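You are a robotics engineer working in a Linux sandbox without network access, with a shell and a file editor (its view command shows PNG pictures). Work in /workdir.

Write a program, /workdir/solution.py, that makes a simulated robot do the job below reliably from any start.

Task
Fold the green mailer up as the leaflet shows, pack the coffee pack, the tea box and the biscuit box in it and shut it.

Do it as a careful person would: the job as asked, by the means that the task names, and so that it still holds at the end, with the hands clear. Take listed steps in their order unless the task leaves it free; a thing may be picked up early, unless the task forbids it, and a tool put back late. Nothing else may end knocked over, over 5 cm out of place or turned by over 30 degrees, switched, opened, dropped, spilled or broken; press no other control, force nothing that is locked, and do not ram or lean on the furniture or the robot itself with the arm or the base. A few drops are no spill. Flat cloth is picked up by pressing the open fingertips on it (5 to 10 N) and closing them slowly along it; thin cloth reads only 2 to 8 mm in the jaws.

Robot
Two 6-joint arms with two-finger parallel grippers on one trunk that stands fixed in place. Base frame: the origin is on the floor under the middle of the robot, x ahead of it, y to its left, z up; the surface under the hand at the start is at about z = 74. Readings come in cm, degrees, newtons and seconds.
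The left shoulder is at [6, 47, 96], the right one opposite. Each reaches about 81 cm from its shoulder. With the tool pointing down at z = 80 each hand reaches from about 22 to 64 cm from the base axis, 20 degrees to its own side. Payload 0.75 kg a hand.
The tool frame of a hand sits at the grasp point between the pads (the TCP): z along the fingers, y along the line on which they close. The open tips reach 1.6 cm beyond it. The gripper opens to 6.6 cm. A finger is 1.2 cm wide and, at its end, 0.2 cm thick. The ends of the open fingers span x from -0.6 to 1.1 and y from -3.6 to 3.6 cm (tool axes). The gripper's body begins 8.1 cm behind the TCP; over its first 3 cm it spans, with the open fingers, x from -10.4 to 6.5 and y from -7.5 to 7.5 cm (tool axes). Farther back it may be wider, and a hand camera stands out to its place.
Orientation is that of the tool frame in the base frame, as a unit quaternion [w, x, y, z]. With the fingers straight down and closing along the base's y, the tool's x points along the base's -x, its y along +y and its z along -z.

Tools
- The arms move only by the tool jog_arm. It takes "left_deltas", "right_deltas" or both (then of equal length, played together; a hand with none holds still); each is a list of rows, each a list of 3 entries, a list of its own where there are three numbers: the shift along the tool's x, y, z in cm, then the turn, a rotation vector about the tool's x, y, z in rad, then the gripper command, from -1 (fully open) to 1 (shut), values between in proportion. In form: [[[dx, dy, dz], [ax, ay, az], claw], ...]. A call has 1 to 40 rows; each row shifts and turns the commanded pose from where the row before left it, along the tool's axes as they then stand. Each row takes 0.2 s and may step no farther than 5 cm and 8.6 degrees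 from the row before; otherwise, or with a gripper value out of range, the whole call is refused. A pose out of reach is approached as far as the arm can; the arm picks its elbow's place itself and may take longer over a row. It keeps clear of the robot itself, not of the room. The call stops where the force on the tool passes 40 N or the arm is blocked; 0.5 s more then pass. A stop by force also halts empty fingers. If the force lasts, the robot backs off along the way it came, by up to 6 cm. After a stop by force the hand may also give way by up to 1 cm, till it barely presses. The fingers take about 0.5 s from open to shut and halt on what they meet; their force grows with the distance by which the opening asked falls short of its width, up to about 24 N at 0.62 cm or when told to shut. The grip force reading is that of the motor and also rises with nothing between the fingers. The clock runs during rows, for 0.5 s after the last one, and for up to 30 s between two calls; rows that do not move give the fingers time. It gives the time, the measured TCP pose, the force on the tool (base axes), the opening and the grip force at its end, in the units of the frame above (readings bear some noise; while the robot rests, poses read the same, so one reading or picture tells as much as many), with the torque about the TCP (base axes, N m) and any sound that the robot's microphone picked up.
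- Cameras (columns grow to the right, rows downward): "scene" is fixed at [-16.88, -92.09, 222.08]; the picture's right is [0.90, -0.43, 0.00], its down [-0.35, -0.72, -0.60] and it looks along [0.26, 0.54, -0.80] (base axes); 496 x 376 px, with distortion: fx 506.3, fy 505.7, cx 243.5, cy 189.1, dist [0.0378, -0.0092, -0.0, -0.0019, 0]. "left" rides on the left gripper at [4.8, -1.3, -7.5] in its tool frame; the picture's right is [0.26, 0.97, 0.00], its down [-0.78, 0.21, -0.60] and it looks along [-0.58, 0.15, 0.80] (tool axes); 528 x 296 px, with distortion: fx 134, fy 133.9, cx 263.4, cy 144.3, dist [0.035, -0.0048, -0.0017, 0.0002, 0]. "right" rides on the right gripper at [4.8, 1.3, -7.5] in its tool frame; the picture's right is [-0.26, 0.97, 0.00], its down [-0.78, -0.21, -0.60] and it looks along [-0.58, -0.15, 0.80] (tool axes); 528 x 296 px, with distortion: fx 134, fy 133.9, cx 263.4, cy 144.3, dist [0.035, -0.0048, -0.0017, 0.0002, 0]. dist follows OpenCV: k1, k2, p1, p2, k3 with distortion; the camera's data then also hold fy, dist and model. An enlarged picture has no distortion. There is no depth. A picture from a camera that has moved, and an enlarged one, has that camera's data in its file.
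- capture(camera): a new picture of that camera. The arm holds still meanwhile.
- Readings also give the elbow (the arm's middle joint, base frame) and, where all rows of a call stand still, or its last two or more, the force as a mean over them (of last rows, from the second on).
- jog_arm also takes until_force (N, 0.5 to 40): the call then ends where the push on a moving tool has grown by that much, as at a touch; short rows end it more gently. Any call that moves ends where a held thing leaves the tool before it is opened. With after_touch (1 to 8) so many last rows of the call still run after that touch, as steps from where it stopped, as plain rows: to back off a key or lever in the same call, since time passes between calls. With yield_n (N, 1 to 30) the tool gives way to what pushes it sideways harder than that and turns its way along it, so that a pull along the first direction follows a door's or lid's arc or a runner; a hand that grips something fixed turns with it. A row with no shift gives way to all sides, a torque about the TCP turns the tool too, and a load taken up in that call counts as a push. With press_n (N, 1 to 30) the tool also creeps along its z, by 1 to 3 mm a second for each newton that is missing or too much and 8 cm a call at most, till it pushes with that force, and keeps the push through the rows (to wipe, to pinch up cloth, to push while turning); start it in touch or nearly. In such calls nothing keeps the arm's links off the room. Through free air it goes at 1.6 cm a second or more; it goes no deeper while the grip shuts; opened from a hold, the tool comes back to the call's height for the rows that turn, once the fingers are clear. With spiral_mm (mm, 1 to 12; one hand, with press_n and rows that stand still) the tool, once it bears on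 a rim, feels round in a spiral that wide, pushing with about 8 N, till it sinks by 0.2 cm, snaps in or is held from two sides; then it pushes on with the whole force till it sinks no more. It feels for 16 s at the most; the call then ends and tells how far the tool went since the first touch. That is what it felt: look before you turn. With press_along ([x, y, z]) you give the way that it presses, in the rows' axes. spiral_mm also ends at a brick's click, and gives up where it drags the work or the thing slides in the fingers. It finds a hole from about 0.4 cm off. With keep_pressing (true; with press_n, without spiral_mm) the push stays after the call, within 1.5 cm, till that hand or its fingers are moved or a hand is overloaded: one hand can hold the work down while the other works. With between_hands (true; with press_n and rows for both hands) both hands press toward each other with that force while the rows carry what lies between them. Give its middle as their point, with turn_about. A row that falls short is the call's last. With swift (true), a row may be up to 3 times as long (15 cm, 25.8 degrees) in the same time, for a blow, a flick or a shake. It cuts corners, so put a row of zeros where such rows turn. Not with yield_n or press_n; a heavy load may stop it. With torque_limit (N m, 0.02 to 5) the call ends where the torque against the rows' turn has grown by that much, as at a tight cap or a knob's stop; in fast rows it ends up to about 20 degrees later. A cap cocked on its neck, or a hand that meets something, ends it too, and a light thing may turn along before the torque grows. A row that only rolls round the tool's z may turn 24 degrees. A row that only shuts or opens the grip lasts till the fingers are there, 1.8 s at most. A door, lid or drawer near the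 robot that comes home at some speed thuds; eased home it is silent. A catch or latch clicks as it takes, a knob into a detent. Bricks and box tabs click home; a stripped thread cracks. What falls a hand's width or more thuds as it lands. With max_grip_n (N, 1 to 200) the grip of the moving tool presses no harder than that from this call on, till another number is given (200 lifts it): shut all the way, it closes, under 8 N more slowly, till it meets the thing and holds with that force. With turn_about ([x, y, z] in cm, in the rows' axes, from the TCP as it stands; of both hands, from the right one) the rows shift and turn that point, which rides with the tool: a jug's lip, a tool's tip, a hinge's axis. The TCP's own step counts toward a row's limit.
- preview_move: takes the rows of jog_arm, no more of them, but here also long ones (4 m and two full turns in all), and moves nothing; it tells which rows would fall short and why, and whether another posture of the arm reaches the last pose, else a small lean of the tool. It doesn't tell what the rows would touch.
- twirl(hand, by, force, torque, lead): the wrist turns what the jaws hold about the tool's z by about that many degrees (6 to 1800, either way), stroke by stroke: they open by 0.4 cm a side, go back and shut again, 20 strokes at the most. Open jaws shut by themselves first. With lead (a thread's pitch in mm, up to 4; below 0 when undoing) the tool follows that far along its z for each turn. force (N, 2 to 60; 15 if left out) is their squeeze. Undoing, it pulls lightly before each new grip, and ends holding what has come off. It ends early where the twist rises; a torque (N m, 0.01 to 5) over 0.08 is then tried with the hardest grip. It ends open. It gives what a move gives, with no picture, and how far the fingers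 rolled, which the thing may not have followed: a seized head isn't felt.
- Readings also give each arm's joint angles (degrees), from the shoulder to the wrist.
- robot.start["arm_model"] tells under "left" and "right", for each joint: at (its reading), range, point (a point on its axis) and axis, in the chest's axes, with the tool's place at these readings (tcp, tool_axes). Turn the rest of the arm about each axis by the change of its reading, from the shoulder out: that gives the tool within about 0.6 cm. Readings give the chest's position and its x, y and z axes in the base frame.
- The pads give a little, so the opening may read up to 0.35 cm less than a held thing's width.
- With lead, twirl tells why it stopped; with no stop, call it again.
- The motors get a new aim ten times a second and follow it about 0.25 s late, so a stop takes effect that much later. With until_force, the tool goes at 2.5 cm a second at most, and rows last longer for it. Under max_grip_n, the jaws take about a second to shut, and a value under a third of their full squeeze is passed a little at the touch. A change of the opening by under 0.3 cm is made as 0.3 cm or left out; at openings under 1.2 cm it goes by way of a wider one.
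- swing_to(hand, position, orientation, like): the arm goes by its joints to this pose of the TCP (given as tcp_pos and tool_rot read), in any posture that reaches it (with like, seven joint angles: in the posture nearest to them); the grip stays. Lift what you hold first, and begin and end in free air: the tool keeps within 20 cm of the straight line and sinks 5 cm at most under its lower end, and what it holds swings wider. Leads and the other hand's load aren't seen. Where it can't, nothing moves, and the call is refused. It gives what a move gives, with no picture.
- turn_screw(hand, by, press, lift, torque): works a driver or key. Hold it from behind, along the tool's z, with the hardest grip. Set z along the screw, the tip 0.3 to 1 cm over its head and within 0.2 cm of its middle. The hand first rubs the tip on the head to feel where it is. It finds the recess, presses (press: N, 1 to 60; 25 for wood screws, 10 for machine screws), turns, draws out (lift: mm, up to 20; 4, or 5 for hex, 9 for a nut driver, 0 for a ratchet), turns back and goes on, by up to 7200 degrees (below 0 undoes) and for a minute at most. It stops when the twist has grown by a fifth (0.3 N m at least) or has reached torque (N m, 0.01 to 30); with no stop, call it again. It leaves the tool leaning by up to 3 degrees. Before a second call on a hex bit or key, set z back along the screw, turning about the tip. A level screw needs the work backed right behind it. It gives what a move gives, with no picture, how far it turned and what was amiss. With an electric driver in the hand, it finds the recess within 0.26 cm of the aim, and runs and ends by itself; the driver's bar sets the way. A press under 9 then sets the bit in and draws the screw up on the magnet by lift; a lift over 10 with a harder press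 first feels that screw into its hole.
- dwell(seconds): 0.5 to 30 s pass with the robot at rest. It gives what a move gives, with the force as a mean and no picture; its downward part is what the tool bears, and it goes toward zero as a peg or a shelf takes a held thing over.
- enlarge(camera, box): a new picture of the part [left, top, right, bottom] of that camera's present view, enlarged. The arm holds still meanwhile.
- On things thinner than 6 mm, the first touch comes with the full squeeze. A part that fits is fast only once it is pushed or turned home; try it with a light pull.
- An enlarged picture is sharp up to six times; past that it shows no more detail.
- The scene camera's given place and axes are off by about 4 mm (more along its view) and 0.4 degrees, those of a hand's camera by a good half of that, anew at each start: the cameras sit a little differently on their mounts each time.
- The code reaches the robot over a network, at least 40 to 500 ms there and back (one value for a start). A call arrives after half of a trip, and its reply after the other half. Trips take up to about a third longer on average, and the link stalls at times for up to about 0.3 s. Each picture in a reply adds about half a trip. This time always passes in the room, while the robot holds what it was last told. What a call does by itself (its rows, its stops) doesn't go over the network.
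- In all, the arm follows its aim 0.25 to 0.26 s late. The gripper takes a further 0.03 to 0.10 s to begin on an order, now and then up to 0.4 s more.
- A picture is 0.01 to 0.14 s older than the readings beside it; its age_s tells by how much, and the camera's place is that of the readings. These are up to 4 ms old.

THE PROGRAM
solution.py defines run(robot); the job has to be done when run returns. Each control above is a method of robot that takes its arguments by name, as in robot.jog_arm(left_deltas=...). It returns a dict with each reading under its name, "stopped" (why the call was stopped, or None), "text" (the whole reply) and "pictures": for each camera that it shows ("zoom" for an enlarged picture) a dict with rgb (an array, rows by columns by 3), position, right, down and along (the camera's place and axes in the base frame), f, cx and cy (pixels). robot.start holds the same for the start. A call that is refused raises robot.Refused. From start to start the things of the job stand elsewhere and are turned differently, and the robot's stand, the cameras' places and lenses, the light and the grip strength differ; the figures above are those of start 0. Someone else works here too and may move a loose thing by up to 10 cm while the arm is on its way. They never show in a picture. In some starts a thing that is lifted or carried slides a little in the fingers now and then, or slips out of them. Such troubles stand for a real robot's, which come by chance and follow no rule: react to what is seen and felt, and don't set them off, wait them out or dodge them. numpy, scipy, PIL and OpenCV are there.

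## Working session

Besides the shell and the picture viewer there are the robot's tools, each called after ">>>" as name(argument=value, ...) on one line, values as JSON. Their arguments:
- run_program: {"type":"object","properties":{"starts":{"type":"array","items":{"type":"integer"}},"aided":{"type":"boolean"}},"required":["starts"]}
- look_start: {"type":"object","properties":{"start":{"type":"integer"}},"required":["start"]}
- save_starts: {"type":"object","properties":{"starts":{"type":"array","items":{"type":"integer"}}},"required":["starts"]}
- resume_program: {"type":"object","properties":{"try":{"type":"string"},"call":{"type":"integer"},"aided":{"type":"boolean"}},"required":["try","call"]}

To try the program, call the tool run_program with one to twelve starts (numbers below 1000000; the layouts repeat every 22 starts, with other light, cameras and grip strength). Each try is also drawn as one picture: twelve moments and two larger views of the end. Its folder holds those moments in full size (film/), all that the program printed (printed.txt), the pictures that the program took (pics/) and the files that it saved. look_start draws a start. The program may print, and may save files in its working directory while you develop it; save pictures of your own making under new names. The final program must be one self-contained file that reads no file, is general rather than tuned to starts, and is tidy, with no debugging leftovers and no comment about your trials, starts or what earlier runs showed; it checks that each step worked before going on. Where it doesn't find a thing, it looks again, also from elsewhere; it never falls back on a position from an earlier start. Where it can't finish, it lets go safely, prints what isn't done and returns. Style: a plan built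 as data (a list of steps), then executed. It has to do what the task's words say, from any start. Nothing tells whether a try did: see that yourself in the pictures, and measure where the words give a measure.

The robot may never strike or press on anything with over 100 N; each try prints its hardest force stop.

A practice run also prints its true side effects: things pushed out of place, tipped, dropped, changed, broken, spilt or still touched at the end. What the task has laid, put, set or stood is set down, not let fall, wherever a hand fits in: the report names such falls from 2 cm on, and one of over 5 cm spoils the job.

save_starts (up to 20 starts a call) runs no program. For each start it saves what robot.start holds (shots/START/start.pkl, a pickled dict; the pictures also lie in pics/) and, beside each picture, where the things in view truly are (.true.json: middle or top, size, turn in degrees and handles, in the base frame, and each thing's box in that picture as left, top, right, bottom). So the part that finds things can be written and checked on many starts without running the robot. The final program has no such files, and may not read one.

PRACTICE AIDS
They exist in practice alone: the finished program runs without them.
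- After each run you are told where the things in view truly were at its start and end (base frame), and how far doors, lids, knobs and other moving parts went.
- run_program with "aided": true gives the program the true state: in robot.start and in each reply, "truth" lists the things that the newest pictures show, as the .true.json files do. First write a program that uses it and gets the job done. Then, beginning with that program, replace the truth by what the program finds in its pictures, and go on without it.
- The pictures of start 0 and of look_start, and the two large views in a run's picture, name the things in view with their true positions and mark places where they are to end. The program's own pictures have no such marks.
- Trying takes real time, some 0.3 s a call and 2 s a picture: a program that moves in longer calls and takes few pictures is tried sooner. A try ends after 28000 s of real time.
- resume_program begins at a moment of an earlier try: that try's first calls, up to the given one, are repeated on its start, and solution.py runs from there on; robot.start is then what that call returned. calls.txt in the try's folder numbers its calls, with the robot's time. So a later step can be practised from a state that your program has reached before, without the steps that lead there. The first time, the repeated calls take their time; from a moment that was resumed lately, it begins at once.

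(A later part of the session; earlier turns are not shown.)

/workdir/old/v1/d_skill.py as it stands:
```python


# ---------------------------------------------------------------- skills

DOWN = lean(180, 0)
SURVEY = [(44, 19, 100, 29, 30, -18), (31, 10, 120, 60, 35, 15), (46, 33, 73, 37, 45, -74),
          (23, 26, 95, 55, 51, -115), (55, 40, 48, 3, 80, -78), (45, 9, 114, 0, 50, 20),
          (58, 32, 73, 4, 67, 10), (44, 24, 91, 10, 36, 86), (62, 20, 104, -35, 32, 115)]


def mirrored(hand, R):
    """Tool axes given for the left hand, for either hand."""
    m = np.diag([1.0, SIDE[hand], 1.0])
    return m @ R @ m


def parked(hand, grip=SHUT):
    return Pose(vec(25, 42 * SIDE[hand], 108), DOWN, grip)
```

```bash
cd /workdir && cat src/c_see.py src/dev.py
```

```text
# ---------------------------------------------------------------- pictures

def hues(rgb, table):
    """Redness, blueness and brightness of colours, as logarithms that are zero for the table."""
    red, green, blue = np.moveaxis(np.log((rgb + 2) / (table + 2)), -1, 0)
    return red - green, blue - green, green


def is_green(rgb):
    return rgb[..., 1] - np.maximum(rgb[..., 0], rgb[..., 2]) > 0.11 * (rgb[..., 1] + 12)


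def sort_colours(rgb):
    """Masks of the pixels that show the mailer, each of the goods and the bare room."""
    r, g, b = np.moveaxis(rgb[::4, ::4], -1, 0)
    beige = rgb[::4, ::4][(b > 0.6 * r) & (b < r) & (r > 0.93 * g) & (r < 1.25 * g) & (g > 60)]
    table = np.median(beige / beige[:, 1:2], 0) * np.percentile(beige[:, 1], 70) if len(beige) else vec(170, 160, 145)
    red, blue, light = hues(rgb, table)
    masks = {
        'mailer': is_green(rgb) & (red < -0.15),
        'tea box': (blue < -0.4) & (blue < -2.2 * red) & (red > -0.08),
        'biscuit box': (red > 0.22) & (blue > -0.3 * red),
        'coffee pack': (red > 0.11) & (red < 0.6) & (blue < -0.3 * red) & (blue > -1.6 * red) & (light < -0.35),
    }
    masks = {name: np.uint8(mask & (light > -2.6)) for name, mask in masks.items()}
    for name in SIZES:
        specks_gone = cv2.morphologyEx(masks[name], cv2.MORPH_OPEN, np.ones((2, 2)))
        masks[name] = cv2.morphologyEx(specks_gone, cv2.MORPH_CLOSE, np.ones((5, 5)))
    bare = (np.abs(red - 0.01) < 0.1) & (np.abs(blue + 0.04) < 0.17) & (light > -0.9)
    return {**masks, 'bare': np.uint8(bare & (sum(masks.values()) == 0))}


class View:
    """A picture, freed of distortion, with the place and axes (right, down, along) of its camera."""

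    def __init__(self, picture, arm=None, q=None):
        self.focus = vec(picture['f'], picture.get('fy', picture['f']))
        self.centre = vec(picture['cx'], picture['cy'])
        self.rgb = np.asarray(picture['rgb'], np.float32)
        if picture.get('dist') is not None:
            lens = np.vstack([np.column_stack([np.diag(self.focus), self.centre]), Z])
            self.rgb = cv2.undistort(self.rgb, lens, np.array(picture['dist'], float))
        self.shows = sort_colours(self.rgb)
        self.given = (np.array(picture['position'], float),
                      np.column_stack([picture[k] for k in ('right', 'down', 'along')]).astype(float))
        self.arm, self.q, self.camera = arm, q, self.given
        if arm:
            p, R = arm.read_pose(q)
            self.mount = R.T @ (self.given[0] - p), R.T @ self.given[1]
            self.correct(arm.errors)

    def correct(self, errors):
        """Puts the camera where it truly is, by the errors of its arm or, if it is fixed, by its own."""
        if self.arm:
            p, R = self.arm.true_pose(self.q, errors)
            self.camera = p + R @ (self.mount[0] + errors[14:17]), R @ turn_by(errors[11:14]) @ self.mount[1]
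        else:
            self.camera = self.given[0] + errors[:3], turn_by(errors[3:]) @ self.given[1]
        return self

    def project(self, points):
        d = (points - self.camera[0]) @ self.camera[1]
        return d[..., :2] / np.maximum(d[..., 2:], 1e-3) * self.focus + self.centre

    def colours(self, pixels):
        """Colours at pixel positions; black outside the picture."""
        at = [pixels[..., 1], pixels[..., 0]]
        return np.stack([map_coordinates(self.rgb[..., c], at, order=1) for c in range(3)], -1)

    def evidence(self, name):
        """For each pixel, 1 where it shows the thing of this name, -1 where it rules it out, else 0."""
        against = ['bare'] if name == 'mailer' else [k for k in self.shows if k != name]
        return self.shows[name] - np.float32(sum(self.shows[k] for k in against) > self.shows[name])

    def cover(self, thing):
        """Mask of the pixels that a thing would cover."""
        mask = np.zeros(self.rgb.shape[:2], np.uint8)
        for face in thing.faces():
            d = (face - self.camera[0]) @ self.camera[1]
            ahead = d[:, 2] > 1
            if not ahead.all():
                cut = ahead != np.roll(ahead, -1)
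                a, b = d[cut], np.roll(d, -1, 0)[cut]
                d = np.vstack([d[ahead], a + (b - a) * (1 - a[:, 2:]) / (b - a)[:, 2:]])
            if len(d):
                pixels = np.int32(16 * (d[:, :2] / d[:, 2:] * self.focus + self.centre))
                cv2.fillConvexPoly(mask, cv2.convexHull(pixels), 1, shift=4)
        return mask

    def pixel_size(self, thing):
        return np.linalg.norm(thing.origin - self.camera[0]) / self.focus[0]


def agreement(views, name, thing):
    """A function that tells by how many square cm the pictures bear out a guess at this thing."""
    pictures = [(view, view.evidence(name), view.pixel_size(thing) ** 2) for view in views]

    def score(guess):
        masks = [view.cover(guess) for view, _, _ in pictures]
        return sum(cv2.mean(evidence, mask)[0] * cv2.countNonZero(mask) * area
                   for (_, evidence, area), mask in zip(pictures, masks))
    return score


def likeness(views, name, thing):
    """From 0 to 1, how well the outline of a thing fits the pictures; 0 if they hardly show it."""
    right = wrong = 0.0
    for view in views:
        evidence, mask, size = view.evidence(name), view.cover(thing), view.pixel_size(thing)
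        gap = cv2.distanceTransform(1 - mask, cv2.DIST_L2, 3) * size
        right += (evidence[mask > 0] > 0).sum() * size ** 2
        wrong += ((evidence[mask > 0] < 0).sum() + (evidence[(gap > 0) & (gap < 2.5)] > 0).sum()) * size ** 2
    return right / (right + wrong) if right > 12 else 0.0


def climb(score, x, moves, scales):
    """Goes uphill by ever smaller moves."""
    best = score(x)
    for scale in scales:
        start = None
        while start is not x:
            start = x
            for move in (sign * scale * np.asarray(m) for m in moves for sign in (1, -1)):
                while (there := score(x + move)) > best + 1e-3:
                    x, best = x + move, there
    return x, best


def search(views, name, thing, xs, ys, yaws):
    """The thing at that one of all the given places which the pictures bear out best."""
    rng = np.random.default_rng(0)
    faces = thing.at((0, 0, 0)).faces()
    sizes = np.array([np.sort(np.ptp(face, axis=0))[1:].prod() for face in faces])
    points = np.vstack([rng.dirichlet(np.full(len(face), 0.3), count) @ face
                        for face, count in zip(faces, np.int32(min(260 / sizes.sum(), 1) * sizes) + 1)])
    shifts = np.array(list(product(xs, ys, [0])), float)
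    scores = np.zeros((len(yaws), len(shifts)))
    for view in views:
        evidence = np.pad(view.evidence(name), 1)
        for i, yaw in enumerate(yaws):
            pixels = view.project(points @ turn(Z, yaw).T + shifts[:, None])
            column, row = np.int32(np.clip(pixels + 1.5, 0, np.array(evidence.shape[::-1]) - 1)).T
            scores[i] += evidence[row, column].sum(0)
    i, j = np.unravel_index(scores.argmax(), scores.shape)
    return thing.at((*shifts[j, :2], yaws[i]))


def fit_good(views, good):
    """Fits the place of one of the goods to pictures."""
    score = agreement(views, good.name, good)
    return good.at(climb(lambda x: score(good.at(x)), good.place, np.diag([1, 1, 10.0]), (1, 0.4, 0.15, 0.06))[0])


# ---------------------------------------------------------------- the mailer's edges

def panel_edges(spacing=0.5):
    """Points along the panels' outlines: panel number, place and outward direction in the blank."""
    samples = []
    for i, panel in enumerate(PANELS.values()):
        middle = panel.outline.mean(0)
        for a, b in zip(panel.outline, np.roll(panel.outline, -1, 0)):
            out = unit([b[1] - a[1], a[0] - b[0]])
            out *= np.sign(out @ (a - middle))
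            count = max(1, int(np.linalg.norm(b - a) / spacing))
            samples += [(i, *(a + (b - a) * t), *out) for t in (np.arange(count) + 0.5) / count]
    samples = np.array(samples)
    flat = np.zeros((len(samples), 1))
    return samples[:, 0].astype(int), np.hstack([samples[:, 1:3], flat]), np.hstack([samples[:, 3:], flat])


EDGE_PANEL, EDGE_AT, EDGE_OUT = panel_edges()
Match = namedtuple('Match', 'panel at pixel normal')


def placed(mailer, panel, at):
    """Points of the flat blank, carried along by their panels."""
    turns, shifts = map(np.array, zip(*mailer.frames.values()))
    return np.einsum('nij,nj->ni', turns[panel], at) + shifts[panel]


def meets_card(mailer, origin, rays):
    """Whether each ray meets a panel."""
    meets = np.zeros(len(rays), bool)
    for name, (R, t) in mailer.frames.items():
        o, d, hull = (origin - t) @ R, rays @ R, HULLS[name]
        s = (CARD / 2 - o[2]) / np.where(np.abs(d[:, 2]) < 1e-9, 1e-9, d[:, 2])
        meets |= (s > 0) & (((o[:2] + s[:, None] * d[:, :2]) @ hull[:, :2].T + hull[:, 2]).max(1) < 0.1)
    return meets


def silhouette(view, mailer):
    """The edge points that stand out against the room: panel, place, pixel and outward normal."""
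    origin, axes = view.camera
    middle = EDGE_AT + Z * CARD / 2
    points = placed(mailer, EDGE_PANEL, middle)
    out, along, up = (placed(mailer, EDGE_PANEL, middle + d) - points for d in (EDGE_OUT, np.cross(EDGE_OUT, Z), Z))
    rays = points - origin
    far = np.linalg.norm(rays, axis=1, keepdims=True)
    beside = np.cross(along, rays)
    beside *= np.sign((beside * out).sum(1, keepdims=True)) / np.linalg.norm(beside, axis=1, keepdims=True)
    free = rays @ axes[:, 2] > 0.4 * far[:, 0]
    for gap in (0.25, 0.25 + 2.5 * far / view.focus[0]):
        free &= ~meets_card(mailer, origin, rays + beside * gap)
    face = np.sign((beside * up).sum(1, keepdims=True)) * CARD / 2
    points, at = (points + face * up)[free], (middle + face * Z)[free]
    pixel = view.project(points)
    run = view.project(points + 0.05 * along[free]) - pixel
    normal = run[:, ::-1] * (1, -1) / (np.linalg.norm(run, axis=1, keepdims=True) + 1e-9)
    normal *= np.sign(((view.project(points + 0.05 * beside[free]) - pixel) * normal).sum(1, keepdims=True))
    return Match(EDGE_PANEL[free], at, pixel, normal)


def match_edges(view, mailer, reach):
    """Finds where the green ends within so many pixels of the mailer's silhouette."""
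    guess = silhouette(view, mailer)
    steps = np.arange(-reach - 3, reach + 3.01, 0.5)
    colours = view.colours(guess.pixel[:, None] + steps[None, :, None] * guess.normal[:, None])
    found, offsets = [], []
    for i, (g, c) in enumerate(zip(is_green(colours), colours)):
        ends = [k for k in np.flatnonzero(g[:-1] & ~g[1:]) if 6 <= k < len(g) - 7
                and g[k - 5:k].all() and not g[k + 2:k + 7].any() and c[k + 6].sum() > 1.25 * c[k - 5].sum()]
        if ends:
            k = min(ends, key=lambda k: abs(steps[k]))
            rise = c[k + 6] - c[k - 5]
            share = np.clip((c[k - 5:k + 7] - c[k - 5]) @ rise / (rise @ rise), 0, 1)
            found.append(i)
            offsets.append(steps[k + 6] - 0.5 * (share.sum() - 0.5))
    panel, at, pixel, normal = (a[np.array(found, int)] for a in guess)
    return Match(panel, at, pixel + normal * np.reshape(offsets, (-1, 1)), normal)


def misfits(views, matches, mailer, scale):
    """How many pixels each matched edge point is off, with the weight of the large errors cut down."""
    errors = np.concatenate([((view.project(placed(mailer, m.panel, m.at)) - m.pixel) * m.normal).sum(1)
                             for view, m in zip(views, matches)])
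    return np.sign(errors) * scale * np.sqrt(np.log1p((0.5 * errors / scale) ** 2))


def settle(views, start, spread, apply, reaches):
    """Fits numbers, known to lie near start, to the mailer's edges; apply makes a mailer of them."""
    def residuals(x):
        return np.r_[misfits(views, matches, apply(x), max(reach / 6, 0.3)), (x - start) / spread]

    x = start
    for reach in reaches:
        mailer = apply(x)
        matches = [match_edges(view, mailer, reach) for view in views]
        x = least_squares(residuals, x, method='lm', max_nfev=8 * len(x), xtol=1e-4, ftol=1e-4).x
    return x


def calibrate(arms, views, blank):
    """Fits both arms' errors and the blank's place to the hands' pictures of the flat blank."""
    def apply(x):
        arms['left'].errors, arms['right'].errors = np.split(x[3:], 2)
        for view in views:
            view.correct(view.arm.errors)
        return blank.at(x[:3])

    start, spread = np.r_[blank.place, np.zeros(34)], np.r_[3, 3, 5, Arm.SPREAD, Arm.SPREAD]
    return apply(settle(views, start, spread, apply, (24, 18, 12, 6, 3, 2)))


def calibrate_scene(view, blank):
    """The errors of the fixed camera's place and turn, from its picture of the blank."""
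    def apply(x):
        view.correct(x)
        return blank

    return settle([view], np.zeros(6), vec(0.6, 0.6, 0.6, 0.5, 0.5, 0.5), apply, (16, 8, 4, 2))


def fit_mailer(views, expected, before, fixed):
    """Fits the mailer's place and all folds but the fixed ones to pictures.

    A fold that they don't show stays as expected; one that was to change may be anywhere on its way."""
    names = [name for name in list(PANELS)[1:] if name not in fixed]
    start = np.r_[expected.place, [expected.folds[name] for name in names]]
    change = np.r_[0, 0, 0, [expected.folds[name] - before.folds[name] for name in names]]
    basis = dict(zip(['x', 'y', 'yaw'] + names, np.diag([1, 1, 3] + [12.0] * len(names))))
    pairs = [basis[name] - basis[PANELS[name].parent] for name in names
             if PANELS[name].parent in basis and (PANELS[name].axis == PANELS[PANELS[name].parent].axis).all()]
    pictures = agreement(views, 'mailer', expected)

    def apply(x):
        return Mailer(x[:3], {**expected.folds, **dict(zip(names, x[3:]))})

    def score(x):
        return pictures(apply(x)) - 2 * np.log1p(((x - start)[3:] / 10) ** 2).sum()

    moves = list(basis.values())
    x = max((climb(score, start - t * change, moves[:3], [1]) for t in ([0, 0.5, 1] if change.any() else [0])),
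            key=lambda found: found[1])[0]
    for i in np.flatnonzero(np.abs(change) > 15):
        x = max((np.r_[x[:i], angle, x[i + 1:]] for angle in start[i] - change[i] * np.arange(-0.4, 1.15, 0.1)), key=score)
    x = climb(score, x, moves + pairs, (1, 0.4))[0]
    return apply(settle(views, x, np.r_[1, 1, 3, np.full(len(names), 3.0)], apply, (5, 3, 2)))


import pickle, os, traceback, time
np.set_printoptions(precision=2,suppress=True,linewidth=200)
_log=open('log.txt','w')
def print(*a):
    _log.write(' '.join(str(v) for v in a).replace("'",'')+'\n'); _log.flush()
ABBR={'green mailer '+k:k for k in PANELS}
for _s in HANDS: ABBR[f'green mailer {_s} lid wing']=_s+' wing'
ABBR['green mailer tuck flap']='flap'
def short(n): return ''.join(w[0] for w in n.split()).upper() if ' ' in n else n.upper()
class DEV: n=0; truth={}; fresh=set(); off=np.zeros(3); resume=None; stop=None; said={}; t0=time.time(); pics=0; verbose=0; job=None
def note_truth(r):
    for t in r.get('truth') or []: DEV.truth[t['name']]=t; DEV.fresh.add(t['name'])
_call=Rig.call
def call(s,name,**a):
    DEV.n+=1; r=_call(s,name,**a); note_truth(r); DEV.pics+=name in('capture','enlarge')
    extra=[l for l in r['text'].split('\n') if not l.startswith(('time:','left_','right_','chest','stop')) and 'joints allow' not in l]
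    if r.get('stopped'): print('   STOP',DEV.n,r['stopped'][:80])
    if extra and name in('jog_arm','swing_to','dwell'): print('   TEXT',DEV.n,str(extra)[:200])
    if name=='jog_arm' and not r.get('stopped') and DEV.job and DEV.job.box:
        for h in HANDS:
            if h+'_deltas' in a:
                d=s.pose(h).p-s.target(h).p
                if np.linalg.norm(d)>(0 if DEV.verbose else 1.0): print(f'   off #{DEV.n}',h[0],'tip',DEV.job.box.local(s.tip(h)),'d',d@DEV.job.box.R,'F',(vec(*r[h+'_ft_force'])@DEV.job.box.R).round(),'gap',s.gap(h))
    return r
Rig.call=call
_vinit=View.__init__
def vinit(s,*a): _vinit(s,*a); s.n=DEV.n
View.__init__=vinit
class Pk(pickle.Pickler):
    def persistent_id(s,o):
        if isinstance(o,type) and globals().get(o.__name__) is o: return o.__name__
        if o is getattr(DEV,'robot',DEV): return '#robot'
class Unpk(pickle.Unpickler):
    def persistent_load(s,k): return getattr(DEV,'robot',None) if k=='#robot' else globals()[k]
def dump(o,f):
    with open(f,'wb') as fh: Pk(fh).dump(o)
def load(f): return Unpk(open(f,'rb')).load()
def true_folds(): return {ABBR[n]:t['now'] for n,t in DEV.truth.items() if 'now' in t and n in ABBR}
def true_place(name='green mailer'):
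    t=DEV.truth[name]; return vec(*t['centre'][:2],t['yaw']+90)
def meta(views): return [(v.n,v.arm and v.arm.name,v.camera) for v in views]
_fit=fit_mailer
def fit_mailer(views,expected,before,fixed):
    t=time.process_time(); m=_fit(views,expected,before,fixed); L=[round(likeness([v],'mailer',m),2) for v in views]
    T=true_folds(); fresh={ABBR.get(n) for n in DEV.fresh}; o=''
    for n in PANELS:
        a,b=m.folds[n],T.get(n,0) if DEV.truth else m.folds[n]
        if n not in fixed and (abs(b-DEV.said.get(n,0))>4 or abs(a-b)>5 and n in fresh):
            o+=f" {short(n)}={a:.0f}"+((f"/{b:.0f}" if n in fresh else f"/({b:.0f})")+'!'*(abs(a-b)>10) if DEV.truth else ''); DEV.said[n]=b
    e=f" err {(m.place-true_place()-DEV.off+180)%360-180}"+(f" TILT {DEV.truth['green mailer']['tilt']}" if DEV.truth['green mailer']['tilt'] else '') if DEV.truth else ''
    print(f'   look #{DEV.n}',m.place.round(1),e,[float(l) for l in L],o)
    dump(dict(views=meta(views),expected=(expected.place,expected.folds),before=(before.place,before.folds),fixed=set(fixed),fit=(m.place,m.folds),truth=(true_place()+DEV.off,T,fresh) if DEV.truth else None),f'look_{DEV.n:03}.pkl')
    DEV.fresh=set(); return m
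_cal=calibrate
def calibrate(arms,views,blank):
    m=_cal(arms,views,blank)
    if DEV.truth: DEV.off=(m.place-true_place()+180)%360-180
    print('   cal',blank.place,m.place,'off',DEV.off,np.sort([likeness([v],'mailer',m) for v in views])[[0,1,3,10]],[arms[h].errors[:6] for h in HANDS]); return m
_like=likeness
_rec=Cell.recognise
def recognise(s,name,views,xs,ys):
    ok=_rec(s,name,views,xs,ys); g=s.goods.get(name); e=''
    if ok and name in DEV.truth:
        e=g.place-true_place(name)-DEV.off; e[2]=(e[2]+90)%180-90; e=f"err {e}"+(f" TILT {DEV.truth[name]['tilt']}" if DEV.truth[name]['tilt'] else '')
    print(f'   good #{DEV.n}',name[:3],ok and (g.place.round(1) if not g.base else f'in {s.box.local(g.origin)[:2]} {(g.place[2]-s.box.place[2]+90)%180-90:.0f}'),ok and round(likeness(views,name,g),2),e,'SIDE'*bool(ok and g.size[1]<4))
    dump(dict(name=name,views=meta(views),xs=xs,ys=ys,box=(s.box.place,s.box.folds),locked=set(s.locked),truth=true_place(name)+DEV.off if name in DEV.truth else None),f'good_{DEV.n:03}_{name[:3]}.pkl')
    return ok
Cell.recognise=recognise
_route=Cell.route
def route(s,hand,end,grip):
    r=_route(s,hand,end,grip); st=s.rig.goal[hand]
    c=[s.clearance(hand,q,grip) for a,b in zip([st]+r,r) for q in np.linspace(a,b,int(np.abs(b-a).max()/4)+2)]
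    if min(c)<min(1.5,c[0]-.4,c[-1]-.4) or DEV.verbose>1: print(f'   route #{DEV.n}',hand,len(r),f'{c[0]:.1f} {min(c):.1f} {c[-1]:.1f}',end.round())
    return r
Cell.route=route
_perform=perform
class Halt(Exception): pass
def perform(job,step):
    if DEV.stop and step.name.startswith(DEV.stop): raise Halt
    now,job.rig.now=job.rig.now,None
    dump((job,step.name,{k:getattr(DEV,k) for k in('n','truth','off','said')}),f'state_{DEV.n:03}.pkl'); job.rig.now=now
    print(f"[{DEV.n}] {step.name}  t={now['time']:.0f}"); _perform(job,step)
def run(robot):
    DEV.robot=robot; plan=make_plan()
    try:
        if DEV.resume:
            job,name,d=load(DEV.resume); job.rig.now=robot.start
            for k,v in d.items(): setattr(DEV,k,v)
            plan=plan[[s.name for s in plan].index(getattr(DEV,'first',name)):]
            plan=[s._replace(needs=s.needs if s.needs in [t.name for t in plan] else None) for s in plan]
        else: job=Job(robot)
        DEV.job=job; note_truth(robot.start)
        undone=execute(job,plan)
        attempt('clearing the hands',job.unclamp,lambda:job.park(*HANDS))
        print('UNDONE',undone[0].name) if undone else print('ALL DONE')
        job.close_up()
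    except Halt: pass
    except Exception: print(traceback.format_exc()[-1200:])
    print(f'calls {DEV.n} pics {DEV.pics} real {time.time()-DEV.t0:.0f} cpu {time.process_time():.0f}')
```

```bash
cd /workdir && cat src/d_skill.py
```

```text
# ---------------------------------------------------------------- looking and getting about

# Joint angles from which a hand's camera sees the middle of the table in many different ways.
SURVEY = [(44, 19, 100, 29, 30, -18), (31, 10, 120, 60, 35, 15), (46, 33, 73, 37, 45, -74),
          (23, 26, 95, 55, 51, -115), (55, 40, 48, 3, 80, -78), (45, 9, 114, 0, 50, 20),
          (58, 32, 73, 4, 67, 10), (44, 24, 91, 10, 36, 86), (62, 20, 104, -35, 32, 115)]
LOOKOUTS = [(25, 42, 108), (44, 36, 104), (33, 20, 108)]


def lookout(hand, number=0):
    """A pose high over the hand's own side of the table; the first is where it waits."""
    return Pose(vec(*LOOKOUTS[number]) * (1, SIDE[hand], 1), DOWN, SHUT)


class Cell:
    """The robot, with what it has seen of the things on the table."""

    def __init__(self, robot):
        self.rig = Rig(robot)
        self.box = self.seen = None  # the mailer as it should be by now, and as it was last seen
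        self.locked = set()  # folds that can no longer move
        self.goods = {}
        self.holder = None  # the hand that has hold of the front wall
        self.load = {}  # for a hand that carries one of the goods, that good's name and corners in the tool frame
        self.scene, self.scene_errors = View(robot.start['pictures']['scene']), np.zeros(6)

    def note(self, folds):
        self.box = self.box.but(folds)

    def clearance(self, hand, q, grip):
        """How much room an arm would have at these joint angles."""
        rig, other = self.rig, OTHER[hand]
        points, carried = arm_points(rig.arms[hand], q, grip), None
        if hand in self.load:
            (p, R), (carried, corners) = rig.arms[hand].true_pose(q), self.load[hand]
            points = np.vstack([points, p + corners @ R.T])
        things = [self.box] * bool(self.box) + [g for g in self.goods.values() if g.name != carried and not g.base]
        return min(room_distance(points).min(), *(thing.distance(points).min() for thing in things),
                   cdist(points, arm_points(rig.arms[other], rig.joints(other), rig.grip[other])).min() - 2)

    def route(self, hand, end, grip):
        """The plainest way by joint angles that keeps clear of everything, or else the one with most room."""
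        arm, start = self.rig.arms[hand], self.rig.goal[hand]

        def raised(q, by):
            p, R = arm.true_pose(q)
            higher = arm.joints_for(p + by * Z, R, q)
            return q if higher is None else higher

        def room(route):
            legs = [np.linspace(a, b, int(np.abs(b - a).max() / 4) + 2)[1:] for a, b in zip([start] + route, route)]
            return min(self.clearance(hand, q, grip) for q in np.vstack(legs))

        enough = min(3.3, self.clearance(hand, start, grip), self.clearance(hand, end, grip)) - 0.3
        tried = []
        for via in ([], [self.rig.solve(hand, lookout(hand))]):
            for first, last in ((0, 0), (3, 3), (7, 0), (0, 7), (7, 7), (15, 15)):
                route = [raised(start, first)] * (first > 0) + via + [raised(end, last)] * (last > 0) + [end]
                tried.append((room(route), route))
                if tried[-1][0] >= enough:
                    return route
        return max(tried, key=lambda found: found[0])[1]

    def travel(self, hand, pose, bend=0):
        """Takes a hand through free air to a pose."""
        rig = self.rig
        end = rig.solve(hand, pose, bend=bend)
        if np.abs(end - rig.goal[hand]).max() > 0.1 or pose.grip != rig.grip[hand]:
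            rig.steer({hand: self.route(hand, end, pose.grip)}, {hand: pose.grip}, carrying=hand in self.load)
        if hand in rig.astray or np.abs(rig.joints(hand) - end).max() > 6:
            rig.swing(hand, end)

    def park(self, *hands):
        for hand in hands:
            self.travel(hand, lookout(hand))

    def picture(self, hand):
        picture = self.rig.call('capture', camera=hand)['pictures'][hand]
        return View(picture, self.rig.arms[hand], self.rig.joints(hand))

    def overview(self):
        return View(self.rig.call('capture', camera='scene')['pictures']['scene']).correct(self.scene_errors)

    def close_up(self):
        """The scene camera's enlarged picture of the mailer."""
        pixels, size = self.scene.project(np.vstack(self.box.faces())), self.scene.rgb.shape[1::-1]
        corners = np.clip([pixels.min(0) - 22, pixels.max(0) + 22], 0, size)
        reply = self.rig.call('enlarge', camera='scene', box=np.int32(corners).ravel().tolist())
        return View(reply['pictures']['zoom']).correct(self.scene_errors)

    def survey(self):
        """Finds the blank and the goods, and learns the errors of the arms and cameras from the blank."""
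        rig, views, self.box = self.rig, [], None
        for hand in HANDS:
            rig.arms[hand].errors = np.zeros(17)
            rig.swing(hand, rig.solve(hand, lookout(hand)))
        rig.move({hand: lookout(hand) for hand in HANDS}, rest=3)
        for hand in HANDS:
            for q in [*SURVEY, rig.goal[hand]]:
                rig.steer({hand: [vec(*q)]}, {hand: SHUT})
                rig.learn(hand)
                views.append(self.picture(hand))
        scene = self.overview()
        blank = search([scene] + views[::5], 'mailer', Mailer((0, 0, 0)),
                       np.arange(16, 52, 2), np.arange(-20, 25, 2), np.arange(-180, 180, 5))
        blank = calibrate(rig.arms, views, blank)
        if np.sort([likeness([view], 'mailer', blank) for view in views])[3] < 0.85:
            raise Trouble('the pictures of the blank do not agree')
        self.box = blank
        self.scene_errors = calibrate_scene(self.close_up(), blank)
        for name in SIZES:
            self.find(name, [scene.correct(self.scene_errors)] + views[4::5])
        self.seen = blank

    def vantage(self, hand, height):
        u = 6 if self.box.folds['back wall'] < 45 else -4
        return self.box.pose((u, 19 * SIDE[hand], height), mirrored(hand, lean(90, 15, -90)))

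    def look(self, perhaps=None):
        """Finds where the mailer lies and how it is folded, from higher up if it is not as expected.

        Its folds may lie anywhere between the expected ones and those given, or else those last seen."""
        hands, views = [hand for hand in HANDS if hand != self.holder], []
        other = self.seen.but(perhaps or {})
        for stand in (lambda hand: self.vantage(hand, 17), lambda hand: lookout(hand, 2)):
            for hand in hands:
                self.travel(hand, stand(hand))
            views += [self.picture(hand) for hand in hands] + [self.close_up()]
            box = fit_mailer(views, self.box, other, self.locked)
            if likeness(views, 'mailer', box) < 0.88:
                near = [at + np.arange(-8, 9) * step for at, step in zip(self.box.place, (1.6, 1.6, 5))]
                moved = fit_mailer(views, search(views, 'mailer', self.box, *near), other, self.locked)
                box = max(box, moved, key=lambda guess: likeness(views, 'mailer', guess))
            if likeness(views, 'mailer', box) > (0.85 if len(views) < 4 else 0.7):
                self.box = self.seen = box
                return
        raise Trouble('the mailer is not to be seen clearly')

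    def approach(self, hand, pose, bend=0):
        """Travels to a pose at the mailer and, unless that is held, checks that it still lies there."""
        self.travel(hand, pose, bend)
        if not self.holder and not self.rig.push[OTHER[hand]].any():
            if 0 < likeness([self.picture(hand)], 'mailer', self.box) < 0.7:
                raise Trouble('the mailer has moved')

    def in_box(self, place):
        return bool(self.locked) and (np.abs(self.box.local(vec(*place[:2], TABLE)))[:2] < (6, 9.5)).all()

    def recognise(self, name, views, xs, ys):
        """Searches pictures for one of the goods, lying flat or on its side; tells whether it is there."""
        length, width, height = SIZES[name]
        place = search(views, name, Good(name, (0, 0, 0)), xs, ys, np.arange(0, 180, 20)).place
        guesses = [fit_good(views, Good(name, place, CARD * self.in_box(place), size))
                   for size in ((length, width, height), (length, height, width))]
        scores = [likeness(views, name, guess) for guess in guesses]
        if max(scores) > 0.62:
            self.goods[name] = guesses[scores[1] > scores[0] + 0.04]
        return max(scores) > 0.62

    def find(self, name, views=()):
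        """Searches the whole table for one of the goods, from one lookout after another."""
        table = np.arange(18, 66, 2), np.arange(-58, 59, 2)
        if views and self.recognise(name, views, *table):
            return
        for number in range(len(LOOKOUTS)):
            for hand in HANDS:
                self.travel(hand, lookout(hand, number))
            if self.recognise(name, [*map(self.picture, HANDS), self.overview()], *table):
                return
        raise Trouble(f'the {name} is nowhere to be seen')

    def inspect(self, hand, name):
        """Looks at one of the goods from where the hand is; gives how far it lies from where it was thought."""
        x, y, _ = self.goods[name].place
        if not self.recognise(name, [self.picture(hand)], x + np.arange(-12, 13), y + np.arange(-12, 13)):
            self.find(name)
            return np.inf
        return np.hypot(*(self.goods[name].place[:2] - (x, y)))


# ---------------------------------------------------------------- holding and moving the mailer

class Handler(Cell):
    """Holds the mailer down, or by its front wall, and shifts it over the table."""

    def lies_at(self, place, within):
        return (np.abs(self.box.place - place) < within).all()

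    def press_down(self, hand, u, v, leaning, force, grip=SHUT):
        def at(w, down=0):
            return self.box.pose((u, v, w), lean(90 * SIDE[hand], leaning), grip, push=(0, 0, -down))

        self.approach(hand, at(8))
        self.rig.move({hand: [at(1.5), at(0.35), at(0.35, force)]}, step=2, rest=1)

    def lift_off(self, hand, by=10):
        pose = self.rig.target(hand)
        self.rig.move({hand: [pose, shifted(pose, by * Z)]})

    def slide(self, places, way_in, axes, down=0):
        """Sets a fingertip of each hand against the mailer and pushes it through places.

        way_in lists the left fingertip's points in the box frame; axes gives a hand's tool axes in that frame."""
        def at(box, hand, point, force=0):
            return box.pose(vec(*point) * (1, SIDE[hand], 1), axes(box, hand), push=(0, 0, -force))

        rig, boxes = self.rig, [self.box]
        for hand in HANDS:
            self.approach(hand, at(self.box, hand, way_in[0]))
        for place in places:
            boxes += boxes[-1].on_the_way(place, 4)
        rig.move({h: [at(self.box, h, point) for point in way_in[1:]] for h in HANDS}, step=1.5, rest=1)
        rig.move({h: [at(box, h, way_in[-1], down) for box in boxes] for h in HANDS}, step=1, turn_step=3, rest=1)
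        self.box = boxes[-1]
        rig.move({h: [at(self.box, h, point) for point in way_in[::-1]] for h in HANDS}, step=2)

    def lay_blank(self, place):
        """Steers the flat blank by the notches between its back ears and its wings."""
        nearer = np.r_[min(self.box.place[0], place[0]), self.box.place[1:]]
        self.slide([nearer, place], [(13.4, 13.9, 8), (13.4, 13.9, 0.8), (13.3, 13.5, 0.05), (12.95, 11.8, 0.05)],
                   lambda box, hand: box.R.T @ lean(125 * SIDE[hand], 27), down=2)

    def push_blank(self, place):
        """Pushes the blank outward by the corners between its front ears and its side walls."""
        self.slide([place], [(-8.2, 18, 8), (-8.2, 18, 0.8), (-8, 17.6, 0.05), (-6.9, 16.3, 0.05)],
                   lambda box, hand: turn(Y, 12) @ mirrored(hand, lean(90, 25, -90)), down=2)

    def draw_near(self, place):
        """Draws the box toward the robot by its back wall."""
        start = np.r_[self.box.point(-1.5, 0, 0)[:2], self.box.place[2]]
        self.slide([start, place], [(10, 17, 11), (9.8, 13.5, 2.8), (9.8, 8.5, 2.8), (9.1, 8.5, 2.8)],
                   lambda box, hand: mirrored(hand, lean(97, 50, 15)))

    def clamp_pose(self, hand, gap=0, angle=90, down=0, box=None):
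        height = 4.3 if any(good.base for good in self.goods.values()) else 3.6
        point = vec(-6.15 - height * cos(angle), 4 * SIDE[hand], CARD / 2 + height * sin(angle))
        axes = turn(Y, angle - 90) @ mirrored(hand, lean(90, 30, 180))
        return (box or self.box).pose(point, axes, grip_for(gap), push=(0, 0, -down))

    def clamp(self, hand, place=None):
        """Has a hand hold the front wall upright, and carries the mailer by it to a place."""
        rig, fresh = self.rig, self.holder != hand
        if fresh:
            self.unclamp()
            self.park(OTHER[hand])
            angle = (self.box.folds['front wall'] + 90) / 2
            self.approach(hand, backed(self.clamp_pose(hand, 3.5, angle), 9))
            rig.move({hand: self.clamp_pose(hand, 3.5, angle)}, step=1.5, rest=1)
            self.holder = hand
            rig.move({hand: [self.clamp_pose(hand, 2, (angle + 90) / 2), self.clamp_pose(hand, 1), self.clamp_pose(hand)]},
                     step=0.5, rest=4, max_grip_n=200)
            self.note({'front wall': 90})
        if place is not None and not self.lies_at(place, (1.5, 1.5, 4)):
            self.park(OTHER[hand])
            boxes, fresh = self.box.on_the_way(place, 4), True
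            rig.move({hand: [self.clamp_pose(hand, box=box) for box in boxes]}, step=1.5, turn_step=3, rest=1)
            self.box = boxes[-1]
        if fresh:
            rig.move({hand: self.clamp_pose(hand, down=6)})
            self.look()
            if np.linalg.norm(self.clamp_pose(hand).p - rig.pose(hand).p) > 2:
                self.unclamp()
                raise Trouble('the front wall is not in the jaws')

    def unclamp(self):
        hand, self.holder = self.holder, None
        if hand:
            angle = 90 if self.locked else 84
            self.rig.move({hand: self.rig.target(hand)})
            self.rig.move({hand: self.rig.target(hand)._replace(grip=grip_for(3.5))}, rest=3)
            self.rig.move({hand: [self.clamp_pose(hand, 3.5, angle), backed(self.clamp_pose(hand, 3.5, angle), 9)]}, step=2)
            self.park(hand)

    def carry_to(self, place):
        self.clamp(self.holder or 'left', place)
        self.unclamp()
```

```bash
cd /workdir && cat src/e_fold.py src/g_plan.py
```

```text
# ---------------------------------------------------------------- folding the tray

# For an ear's fold: how the wrist leans toward u and v, and the tool's roll, for the left hand.
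EAR_WRISTS = {
    'front': np.array([(-20, -3, 12, 105), (60, -5, 17, 105), (100, -8, 16, 90), (130, -4, 14, 90), (160, -2, 14, 90)]),
    'back': np.array([(-60, -17, 55, -35), (-20, -16, 54, -30), (30, -16, 53, -18), (100, -15, 53, 0),
                      (130, -19, 51, 13), (160, -28, 48, 25)]),
}


def span(first, last, step):
    """Even steps from first to last, without the first."""
    return np.linspace(first, last, int(abs(last - first) / step) + 2)[1:]


class Folder(Handler):
    """Folds the blank into a tray. Card springs back, so each crease is bent well past its angle."""

    def lever(self, crease, out, finger, grip):
        """Poses with a fingertip behind a panel, by angle and radius; out is the way to its free edge."""
        box, flat, axes = self.box, vec(cos(out), sin(out), 0), lean(out, 22, -90 * finger)

        def at(angle, radius, inward=0.0, upward=0.0, behind=0.1):
            along, across = flat * cos(angle) + Z * sin(angle), Z * cos(angle) - flat * sin(angle)
            point = vec(*crease, CARD / 2) + along * radius - across * behind
            return box.pose(point, axes, grip, finger, upward * across - inward * along)
        return at

    def prise(self, hand, at, radius, force, top, brace=0.0):
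        """Lifts a panel off the table by pressing a fingertip against its edge."""
        rig, other, outside = self.rig, OTHER[hand], radius + 0.9
        self.approach(hand, shifted(at(0, outside), 6 * Z))
        rig.move({hand: [shifted(at(0, outside), Z), at(0, outside), at(0, outside, 0, -2)]}, step=1.5, rest=1)
        rig.move({hand: at(0, radius, 0, -2)}, step=0.3)
        bite = at(0, radius, force, -2)
        braced = rig.target(other)._replace(push=rig.push[other] - brace * bite.push * (1, 1, 0))
        rig.move({hand: bite, other: braced}, rest=2)
        rig.move({hand: [at(0, radius, force, up) for up in (-1.5, -1, -0.5, 0, 0.5)]})
        for first, last in ((0, 7), (7, 15), (15, top)):
            angles = np.linspace(first, last, 8)[1:]
            rig.move({hand: [at(a, radius, force, min(1 + a / 4, force / 4)) for a in angles]}, rest=2)

    def lift_wing(self):
        """Turns the right wing up a little, so that a finger gets under the lid."""
        self.press_down('left', 19.8, 5, 20, 20)
        at = self.lever((19.8, -9.18), -90, -1, OPEN)
        self.prise('right', at, 5.47, 12, 45)
        self.rig.move({'right': [at(45, 5.47), at(45, 7), shifted(at(0, 7.5), 6 * Z)]}, step=1.5)
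        self.lift_off('left')

    def raise_back_wall(self):
        """Swings the lid over with the open right hand, then presses the back wall's crease with the left."""
        rig, box, hinge = self.rig, self.box, vec(6.15, 0, CARD / 2)

        def fork(angle, v=-10):
            axes = lean(-90, 58, np.interp(angle, [15, 90], [90, 0]))
            return box.pose(hinge + turn(-Y, angle) @ vec(13.2, v, 0.1), axes, OPEN, -1)

        def thumb(angle, force=0, v=3):
            point = hinge + turn(-Y, angle) @ vec(5.2, v, -np.interp(angle, [92, 120], [1, 0.2]))
            return box.pose(point, tilt(30, 30, 20), push=(0, 0, -force))

        def swing(first, last):
            rig.move({'right': [fork(angle) for angle in span(first, last, 8)]}, rest=1)
            self.note({'back wall': last, 'lid': 0})

        u, _, w = box.spot('lid', 19.35, 0) - hinge
        start = np.clip(np.degrees(np.arctan2(w, u)) - 10, 0, 80)
        self.press_down('left', -2.5, 6, 30, 20)
        self.travel('right', shifted(fork(start, -17), 5 * Z))
        rig.move({'right': [shifted(fork(start, -16), Z), fork(start, -16)]}, rest=1)
        rig.move({'right': fork(start)}, step=1, rest=1)
        swing(start, 92)
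        rig.wait(6)
        swing(92, 45)
        self.lift_off('left')
        self.press_down('left', 3, 19.5, 40, 20)
        swing(45, 134)
        self.lift_off('left', 12)
        self.travel('left', shifted(thumb(134), 8 * Z))
        rig.move({'left': [shifted(thumb(134), Z), thumb(134), thumb(138, 8)]}, step=1.5, rest=1)
        rig.move({'right': [fork(134, -19), shifted(fork(134, -22), 4 * Z)]})
        self.press_down('right', 3, -19.5, 40, 20)
        rig.move({'left': [thumb(145, 20), thumb(150, 30)]}, step=0.5, rest=1)
        rig.wait(18)
        rig.move({'left': [*map(thumb, (150, 135, 120, 105, 92, 85)), shifted(thumb(85, v=14), 6 * Z)]}, step=1)
        self.lift_off('right')

    def lift_front_wall(self):
        """Turns the front wall up a little, so that a finger gets under it."""
        self.press_down('left', -0.5, 10, 45, 28, OPEN)
        at = self.lever((-6.15, 7.5), 180, 1, OPEN)
        self.prise('right', at, 6.4, 17, 32, brace=0.7)
        held = self.rig.target('left')._replace(push=-20 * Z)
        self.rig.move({'right': [at(32, 6.4), at(32, 7.9), shifted(at(0, 7.9), 6 * Z)], 'left': held}, step=1)
        self.lift_off('left')

    def raise_front_wall(self):
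        def at(angle, radius=5.0):
            v = np.interp(angle, [50, 110], [7.5, 2.8])
            return self.lever((-6.15, v), 180, 1, 0)(angle, radius, behind=np.interp(angle, [0, 10, 90, 100], [-0.1, 0.1, 0.1, 0.2]))

        rig = self.rig
        self.press_down('left', 2.4, 13.5, 45, 28, -0.3)
        self.travel('right', shifted(at(0, 7.5), 6 * Z))
        rig.move({'right': at(0, 7.5)}, step=1.5)
        rig.move({'right': [at(0, 6), at(10, 5.8), at(25, 5.5), at(40, 5.2), *map(at, span(40, 140, 12))]}, step=0.7, rest=1)
        rig.wait(10)
        rig.move({'right': [*map(at, (120, 100, 72)), shifted(at(72), 8 * Z)]})
        self.lift_off('left')

    def fold_ear(self, hand, end, top, place):
        """Sweeps an ear round into the tray with a fingertip."""
        self.clamp(OTHER[hand], place)
        rig, box, side, way = self.rig, self.box, SIDE[hand], 1 if end == 'back' else -1
        wall = box.folds[end + ' wall']
        up, inward = vec(way * cos(wall), 0, sin(wall)), vec(-way * sin(wall), 0, cos(wall))

        def at(angle):
            height, radius, gap = 3.2, 4.6, 0.8
            if end == 'back':
                height = np.interp(angle, [0, 50], [2, height])
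                radius = np.interp(angle, [-70, -30, 20], [7, 5, radius])
                gap = np.interp(angle, [-70, -30], [0, gap])
            along, across = side * Y * cos(angle) + inward * sin(angle), inward * cos(angle) - side * Y * sin(angle)
            point = vec(way * 6.15, side * 10, CARD / 2) + up * height + along * radius - across * gap
            keys = EAR_WRISTS[end]
            return box.pose(point, mirrored(hand, tilt(*(np.interp(angle, keys[:, 0], k) for k in keys.T[1:]))))

        start = min(box.folds[f'{hand} {end} ear'] - 25, 20)
        self.travel(hand, shifted(backed(at(start), 4), 4 * Z))
        rig.move({hand: [backed(at(start), 4), at(start), *map(at, span(start, top, 10))]}, step=1.5, rest=1)
        rig.wait(10)
        rig.move({hand: [*map(at, span(top, 80, 10)), shifted(at(80), 7 * Z)]}, step=1.5)

    def curl_side(self, hand, place):
        """Lifts a side by its edge and leads it over the ears, so that its creases keep a curl."""
        self.clamp(OTHER[hand], place)
        rig, side = self.rig, SIDE[hand]

        def at(v, w, u=-2):
            return self.box.pose((u, side * v, w), mirrored(hand, turn(Y, -10) @ lean(90, 22, -90)), 0, side)

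        if self.box.spot(hand + ' inner wall', 0, side * 23.42)[2] < 1.5:
            self.prise(hand, self.lever((0, side * 16.95), 90 * side, side, 0), 6.57, 7, 40)
        else:
            self.travel(hand, at(25, 7, 0))
            rig.move({hand: [at(25, 0.6, 0), at(21.5, 0.6, 0)]}, step=1.2)
        over = [(8.5, 10), (6.2, 8.8), (5.2, 6.4), (5.5, 5)]
        rig.move({hand: [at(*p) for p in [(19.5, 4.4, 0), (16, 7, -1), (12, 9.3, -1.5)] + over]}, step=1.2, rest=1)
        rig.wait(6)
        rig.move({hand: [at(*p) for p in over[::-1] + [(12, 11), (15, 14)]]}, step=1.5)

    def roll_side(self, hand, place):
        """Takes the curled side between the jaws, closes it round the ears and presses its tabs into the floor."""
        self.clamp(OTHER[hand], place)
        rig, side = self.rig, SIDE[hand]

        def jaws(outer_v, outer_w, inner_v, inner_w):
            across = vec(outer_v - inner_v, inner_w - outer_w)
            axes = mirrored(hand, turn(Y, -12) @ lean(90, np.degrees(np.arctan2(across[1], across[0])), -90))
            return self.box.pose((-2.3, side * outer_v, outer_w), axes, grip_for(np.linalg.norm(across) - 0.2), side)

        def thumb(w, force=0):
            return self.box.pose((-2, side * 9.7, w), mirrored(hand, turn(Y, -15) @ lean(90, 0, 180)), push=(0, 0, -force))

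        self.travel(hand, jaws(18, 12, 14, 17.5))
        rig.move({hand: [jaws(18, 5, 14, 10.5), jaws(16, 3.5, 12, 9), jaws(10.7, 3.5, 6.7, 9)]}, step=2)
        closing = [(3.5, 5.8, 6.6), (3.3, 5.6, 4.6), (2.6, 5.9, 2.9), (1.9, 6.8, 1.9), (1.6, 7.7, 1.6), (1.6, 8.6, 1.6)]
        rig.move({hand: [jaws(10.7, *rest) for rest in closing]}, step=0.5, turn_step=3, rest=1, max_grip_n=200)
        shut = jaws(10.1, 1.6, 9.9, 1.6)
        rig.move({hand: shut}, rest=4)
        rig.move({hand: shut}, rest=2, max_grip_n=10)
        rig.move({hand: shut._replace(push=-26 * Z)}, rest=4)
        rig.move({hand: shut})
        rig.move({hand: shut._replace(grip=grip_for(3))}, rest=3, max_grip_n=200)
        rig.move({hand: [jaws(11.6, 1.6, 8.4, 1.6), jaws(11.6, 10, 8.4, 10)]})
        self.note({hand + panel: 90 for panel in (' outer wall', ' wall top', ' inner wall')})
        self.travel(hand, thumb(11))
        rig.move({hand: thumb(8)}, rest=1)
        for force in (10, 25):
            rig.move({hand: thumb(6.7, force)}, step=0.5, rest=3)
        rig.move({hand: [thumb(6.7), thumb(12)]})

    def on_lid(self, angle, along, v, inward):
        return self.box.but({'lid': angle}).spot('lid', 12.45 + along, v, inward)

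    def lean_lid_back(self):
        """Bends the lid back, out of the way of the hands."""
        def at(angle):
            return self.box.pose(self.on_lid(angle, 11, 5, 0.3), tilt(-45, 20, -90))

        self.clamp('right')
        start = self.box.folds['lid'] + 15
        self.travel('left', backed(at(start), 6))
        self.rig.move({'left': [at(start), *map(at, span(start, -60, 15))]}, step=2, rest=1)
        self.rig.wait(8)
        self.rig.move({'left': [at(-30), at(0), at(15)]}, step=2)


# ---------------------------------------------------------------- the plan

# act(job) does a step and done(job) tells whether it is done. folds are the angles at which the
# creases should then come to rest; the mailer is looked at afterwards unless they are None.
# needs names an earlier step that must still hold; locks are the folds that the step fixes for good.
Step = namedtuple('Step', 'name act done folds needs locks', defaults=[None, None, ()])
TRIES = 4


def do(skill, *args):
    return lambda job: skill(job, *args)


def folded(least):
    return lambda job: all(job.box.folds[name] >= angle for name, angle in least.items())


def either(*checks):
    return lambda job: any(check(job) for check in checks)


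def ear_steps(hand, place):
    return [Step(f'fold the {hand} {end} ear in', do(Job.fold_ear, hand, end, top, place),
                 folded({f'{hand} {end} ear': 62}), {f'{hand} {end} ear': rest})
            for end, top, rest in (('back', 158, 85), ('front', 152, 92))]


def side_steps(hand, place):
    outer, top, inner = (f'{hand} {panel}' for panel in ('outer wall', 'wall top', 'inner wall'))
    upright = dict.fromkeys([outer, top, inner, hand + ' front ear', hand + ' back ear', 'front wall', 'back wall'], 90)
    return [Step(f'curl the {hand} side', do(Job.curl_side, hand, place), folded({outer: 35, top: 25}),
                 {outer: 50, top: 52, inner: 10}),
            Step(f'roll and lock the {hand} side', do(Job.roll_side, hand, place), folded({outer: 83, top: 60}),
                 upright, f'curl the {hand} side', upright)]


def packing_steps(name, depth, v):
    return [Step(f'pack the {name}', do(Job.pack, name, depth, v), do(Job.is_packed, name)),
            Step(f'push the {name} to its wall', do(Job.shove, name), do(Job.is_shoved, name))]


def make_plan():
    near, far, middle, outmost, closing = (31, -2, 0), (43.5, -2, 0), (40, 0, 0), (51.5, 0, 0), (37, -3, -5)
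    facing = {'left': (42, -2, -12), 'right': (42, -2, 12)}
    wings_in = {'lid': 27, 'left wing': 72, 'right wing': 72}
    return [
        Step('find the blank and the goods', Job.survey, lambda job: job.seen is not None),
        *(Step(f'set the {name} aside', do(Job.set_aside, name), do(Job.is_aside, name)) for name in SIZES),
        Step('lay the blank straight', do(Job.lay_blank, near), do(Job.lies_at, near, (1.5, 2, 5)), {}),
        Step('lift the right wing', Job.lift_wing, either(folded({'right wing': 7}), folded({'back wall': 10})),
             {'right wing': 16}),
        Step('raise the back wall', Job.raise_back_wall, folded({'back wall': 68}),
             {'back wall': 86, 'lid': 3, 'left back ear': -35, 'right back ear': -35}, 'lift the right wing'),
        Step('push the blank outward', do(Job.push_blank, far), do(Job.lies_at, np.add(far, (2, 0, 0)), (4, 5, 10)), {}),
        Step('lift the front wall', Job.lift_front_wall, folded({'front wall': 6}), {'front wall': 13}),
        Step('raise the front wall', Job.raise_front_wall, folded({'front wall': 58}), {'front wall': 76},
             'lift the front wall'),
        *ear_steps('right', facing['right']),
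        *ear_steps('left', facing['left']),
        *side_steps('left', facing['left']),
        Step('lean the lid back', Job.lean_lid_back, lambda job: job.box.folds['lid'] < -15, {'lid': -30}),
        *side_steps('right', facing['right']),
        Step('set the tray straight', do(Job.carry_to, middle),
             lambda job: not job.holder and job.lies_at(middle, (2.5, 2.5, 6)), {}),
        *packing_steps('tea box', 2.0, 3.4),
        *packing_steps('biscuit box', 1.8, -3.5),
        Step('pack the coffee pack', do(Job.pack, 'coffee pack', 1.4), do(Job.is_packed, 'coffee pack')),
        Step('crease the flap', Job.crease_flap, folded({'flap': 40}), {'flap': 54}),
        Step('fold the wings in', do(Job.fold_wings, outmost), folded(wings_in),
             {'lid': 37, 'left wing': 86, 'right wing': 86}),
        Step('draw the box near', do(Job.draw_near, closing), lambda job: job.box.place[0] < 41, {}),
        Step('tuck the flap in', Job.tuck_flap, folded({'lid': 58, 'flap': 85}), {'lid': 67, 'flap': 108},
             'fold the wings in'),
        Step('press the lid shut', Job.press_lid, folded({'lid': 85, 'flap': 80}), {'lid': 89, 'flap': 91},
             'tuck the flap in'),
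    ]


def attempt(name, *actions):
    """Does things in turn, up to the first that gets into trouble; tells whether all went well."""
    try:
        for action in actions:
            action()
    except Trouble as trouble:
        print(f'{name}: {trouble}')
        return False
    return True


def perform(job, step):
    """Tries a step once, and looks at what came of it."""
    if not attempt(step.name, lambda: step.act(job)):
        attempt('letting go', job.let_go)
        seen = not job.seen or attempt('looking', lambda: job.look(step.folds))
    else:
        seen = step.folds is None or attempt('looking', lambda: job.note(step.folds), job.look)
    if not seen:
        job.box = job.seen


def execute(job, plan):
    """Works through the plan; gives the steps that are left undone."""
    names, tries, i = [step.name for step in plan], Counter(), 0
    while i < len(plan):
        step = plan[i]
        if step.done(job):
            job.locked.update(step.locks)
            if step.locks:
                job.note(step.locks)
            i += 1
        elif tries[i] == TRIES:
            break
        elif step.needs and not plan[names.index(step.needs)].done(job):
            tries[i] += 1
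            i = names.index(step.needs)
        else:
            tries[i] += 1
            perform(job, step)
    return plan[i:]


def run(robot):
    job = Job(robot)
    undone = execute(job, make_plan())
    attempt('clearing the hands', job.unclamp, lambda: job.park(*HANDS))
    print('Not done: ' + '; '.join(step.name for step in undone) if undone else 'The mailer is folded, packed and shut.')
```

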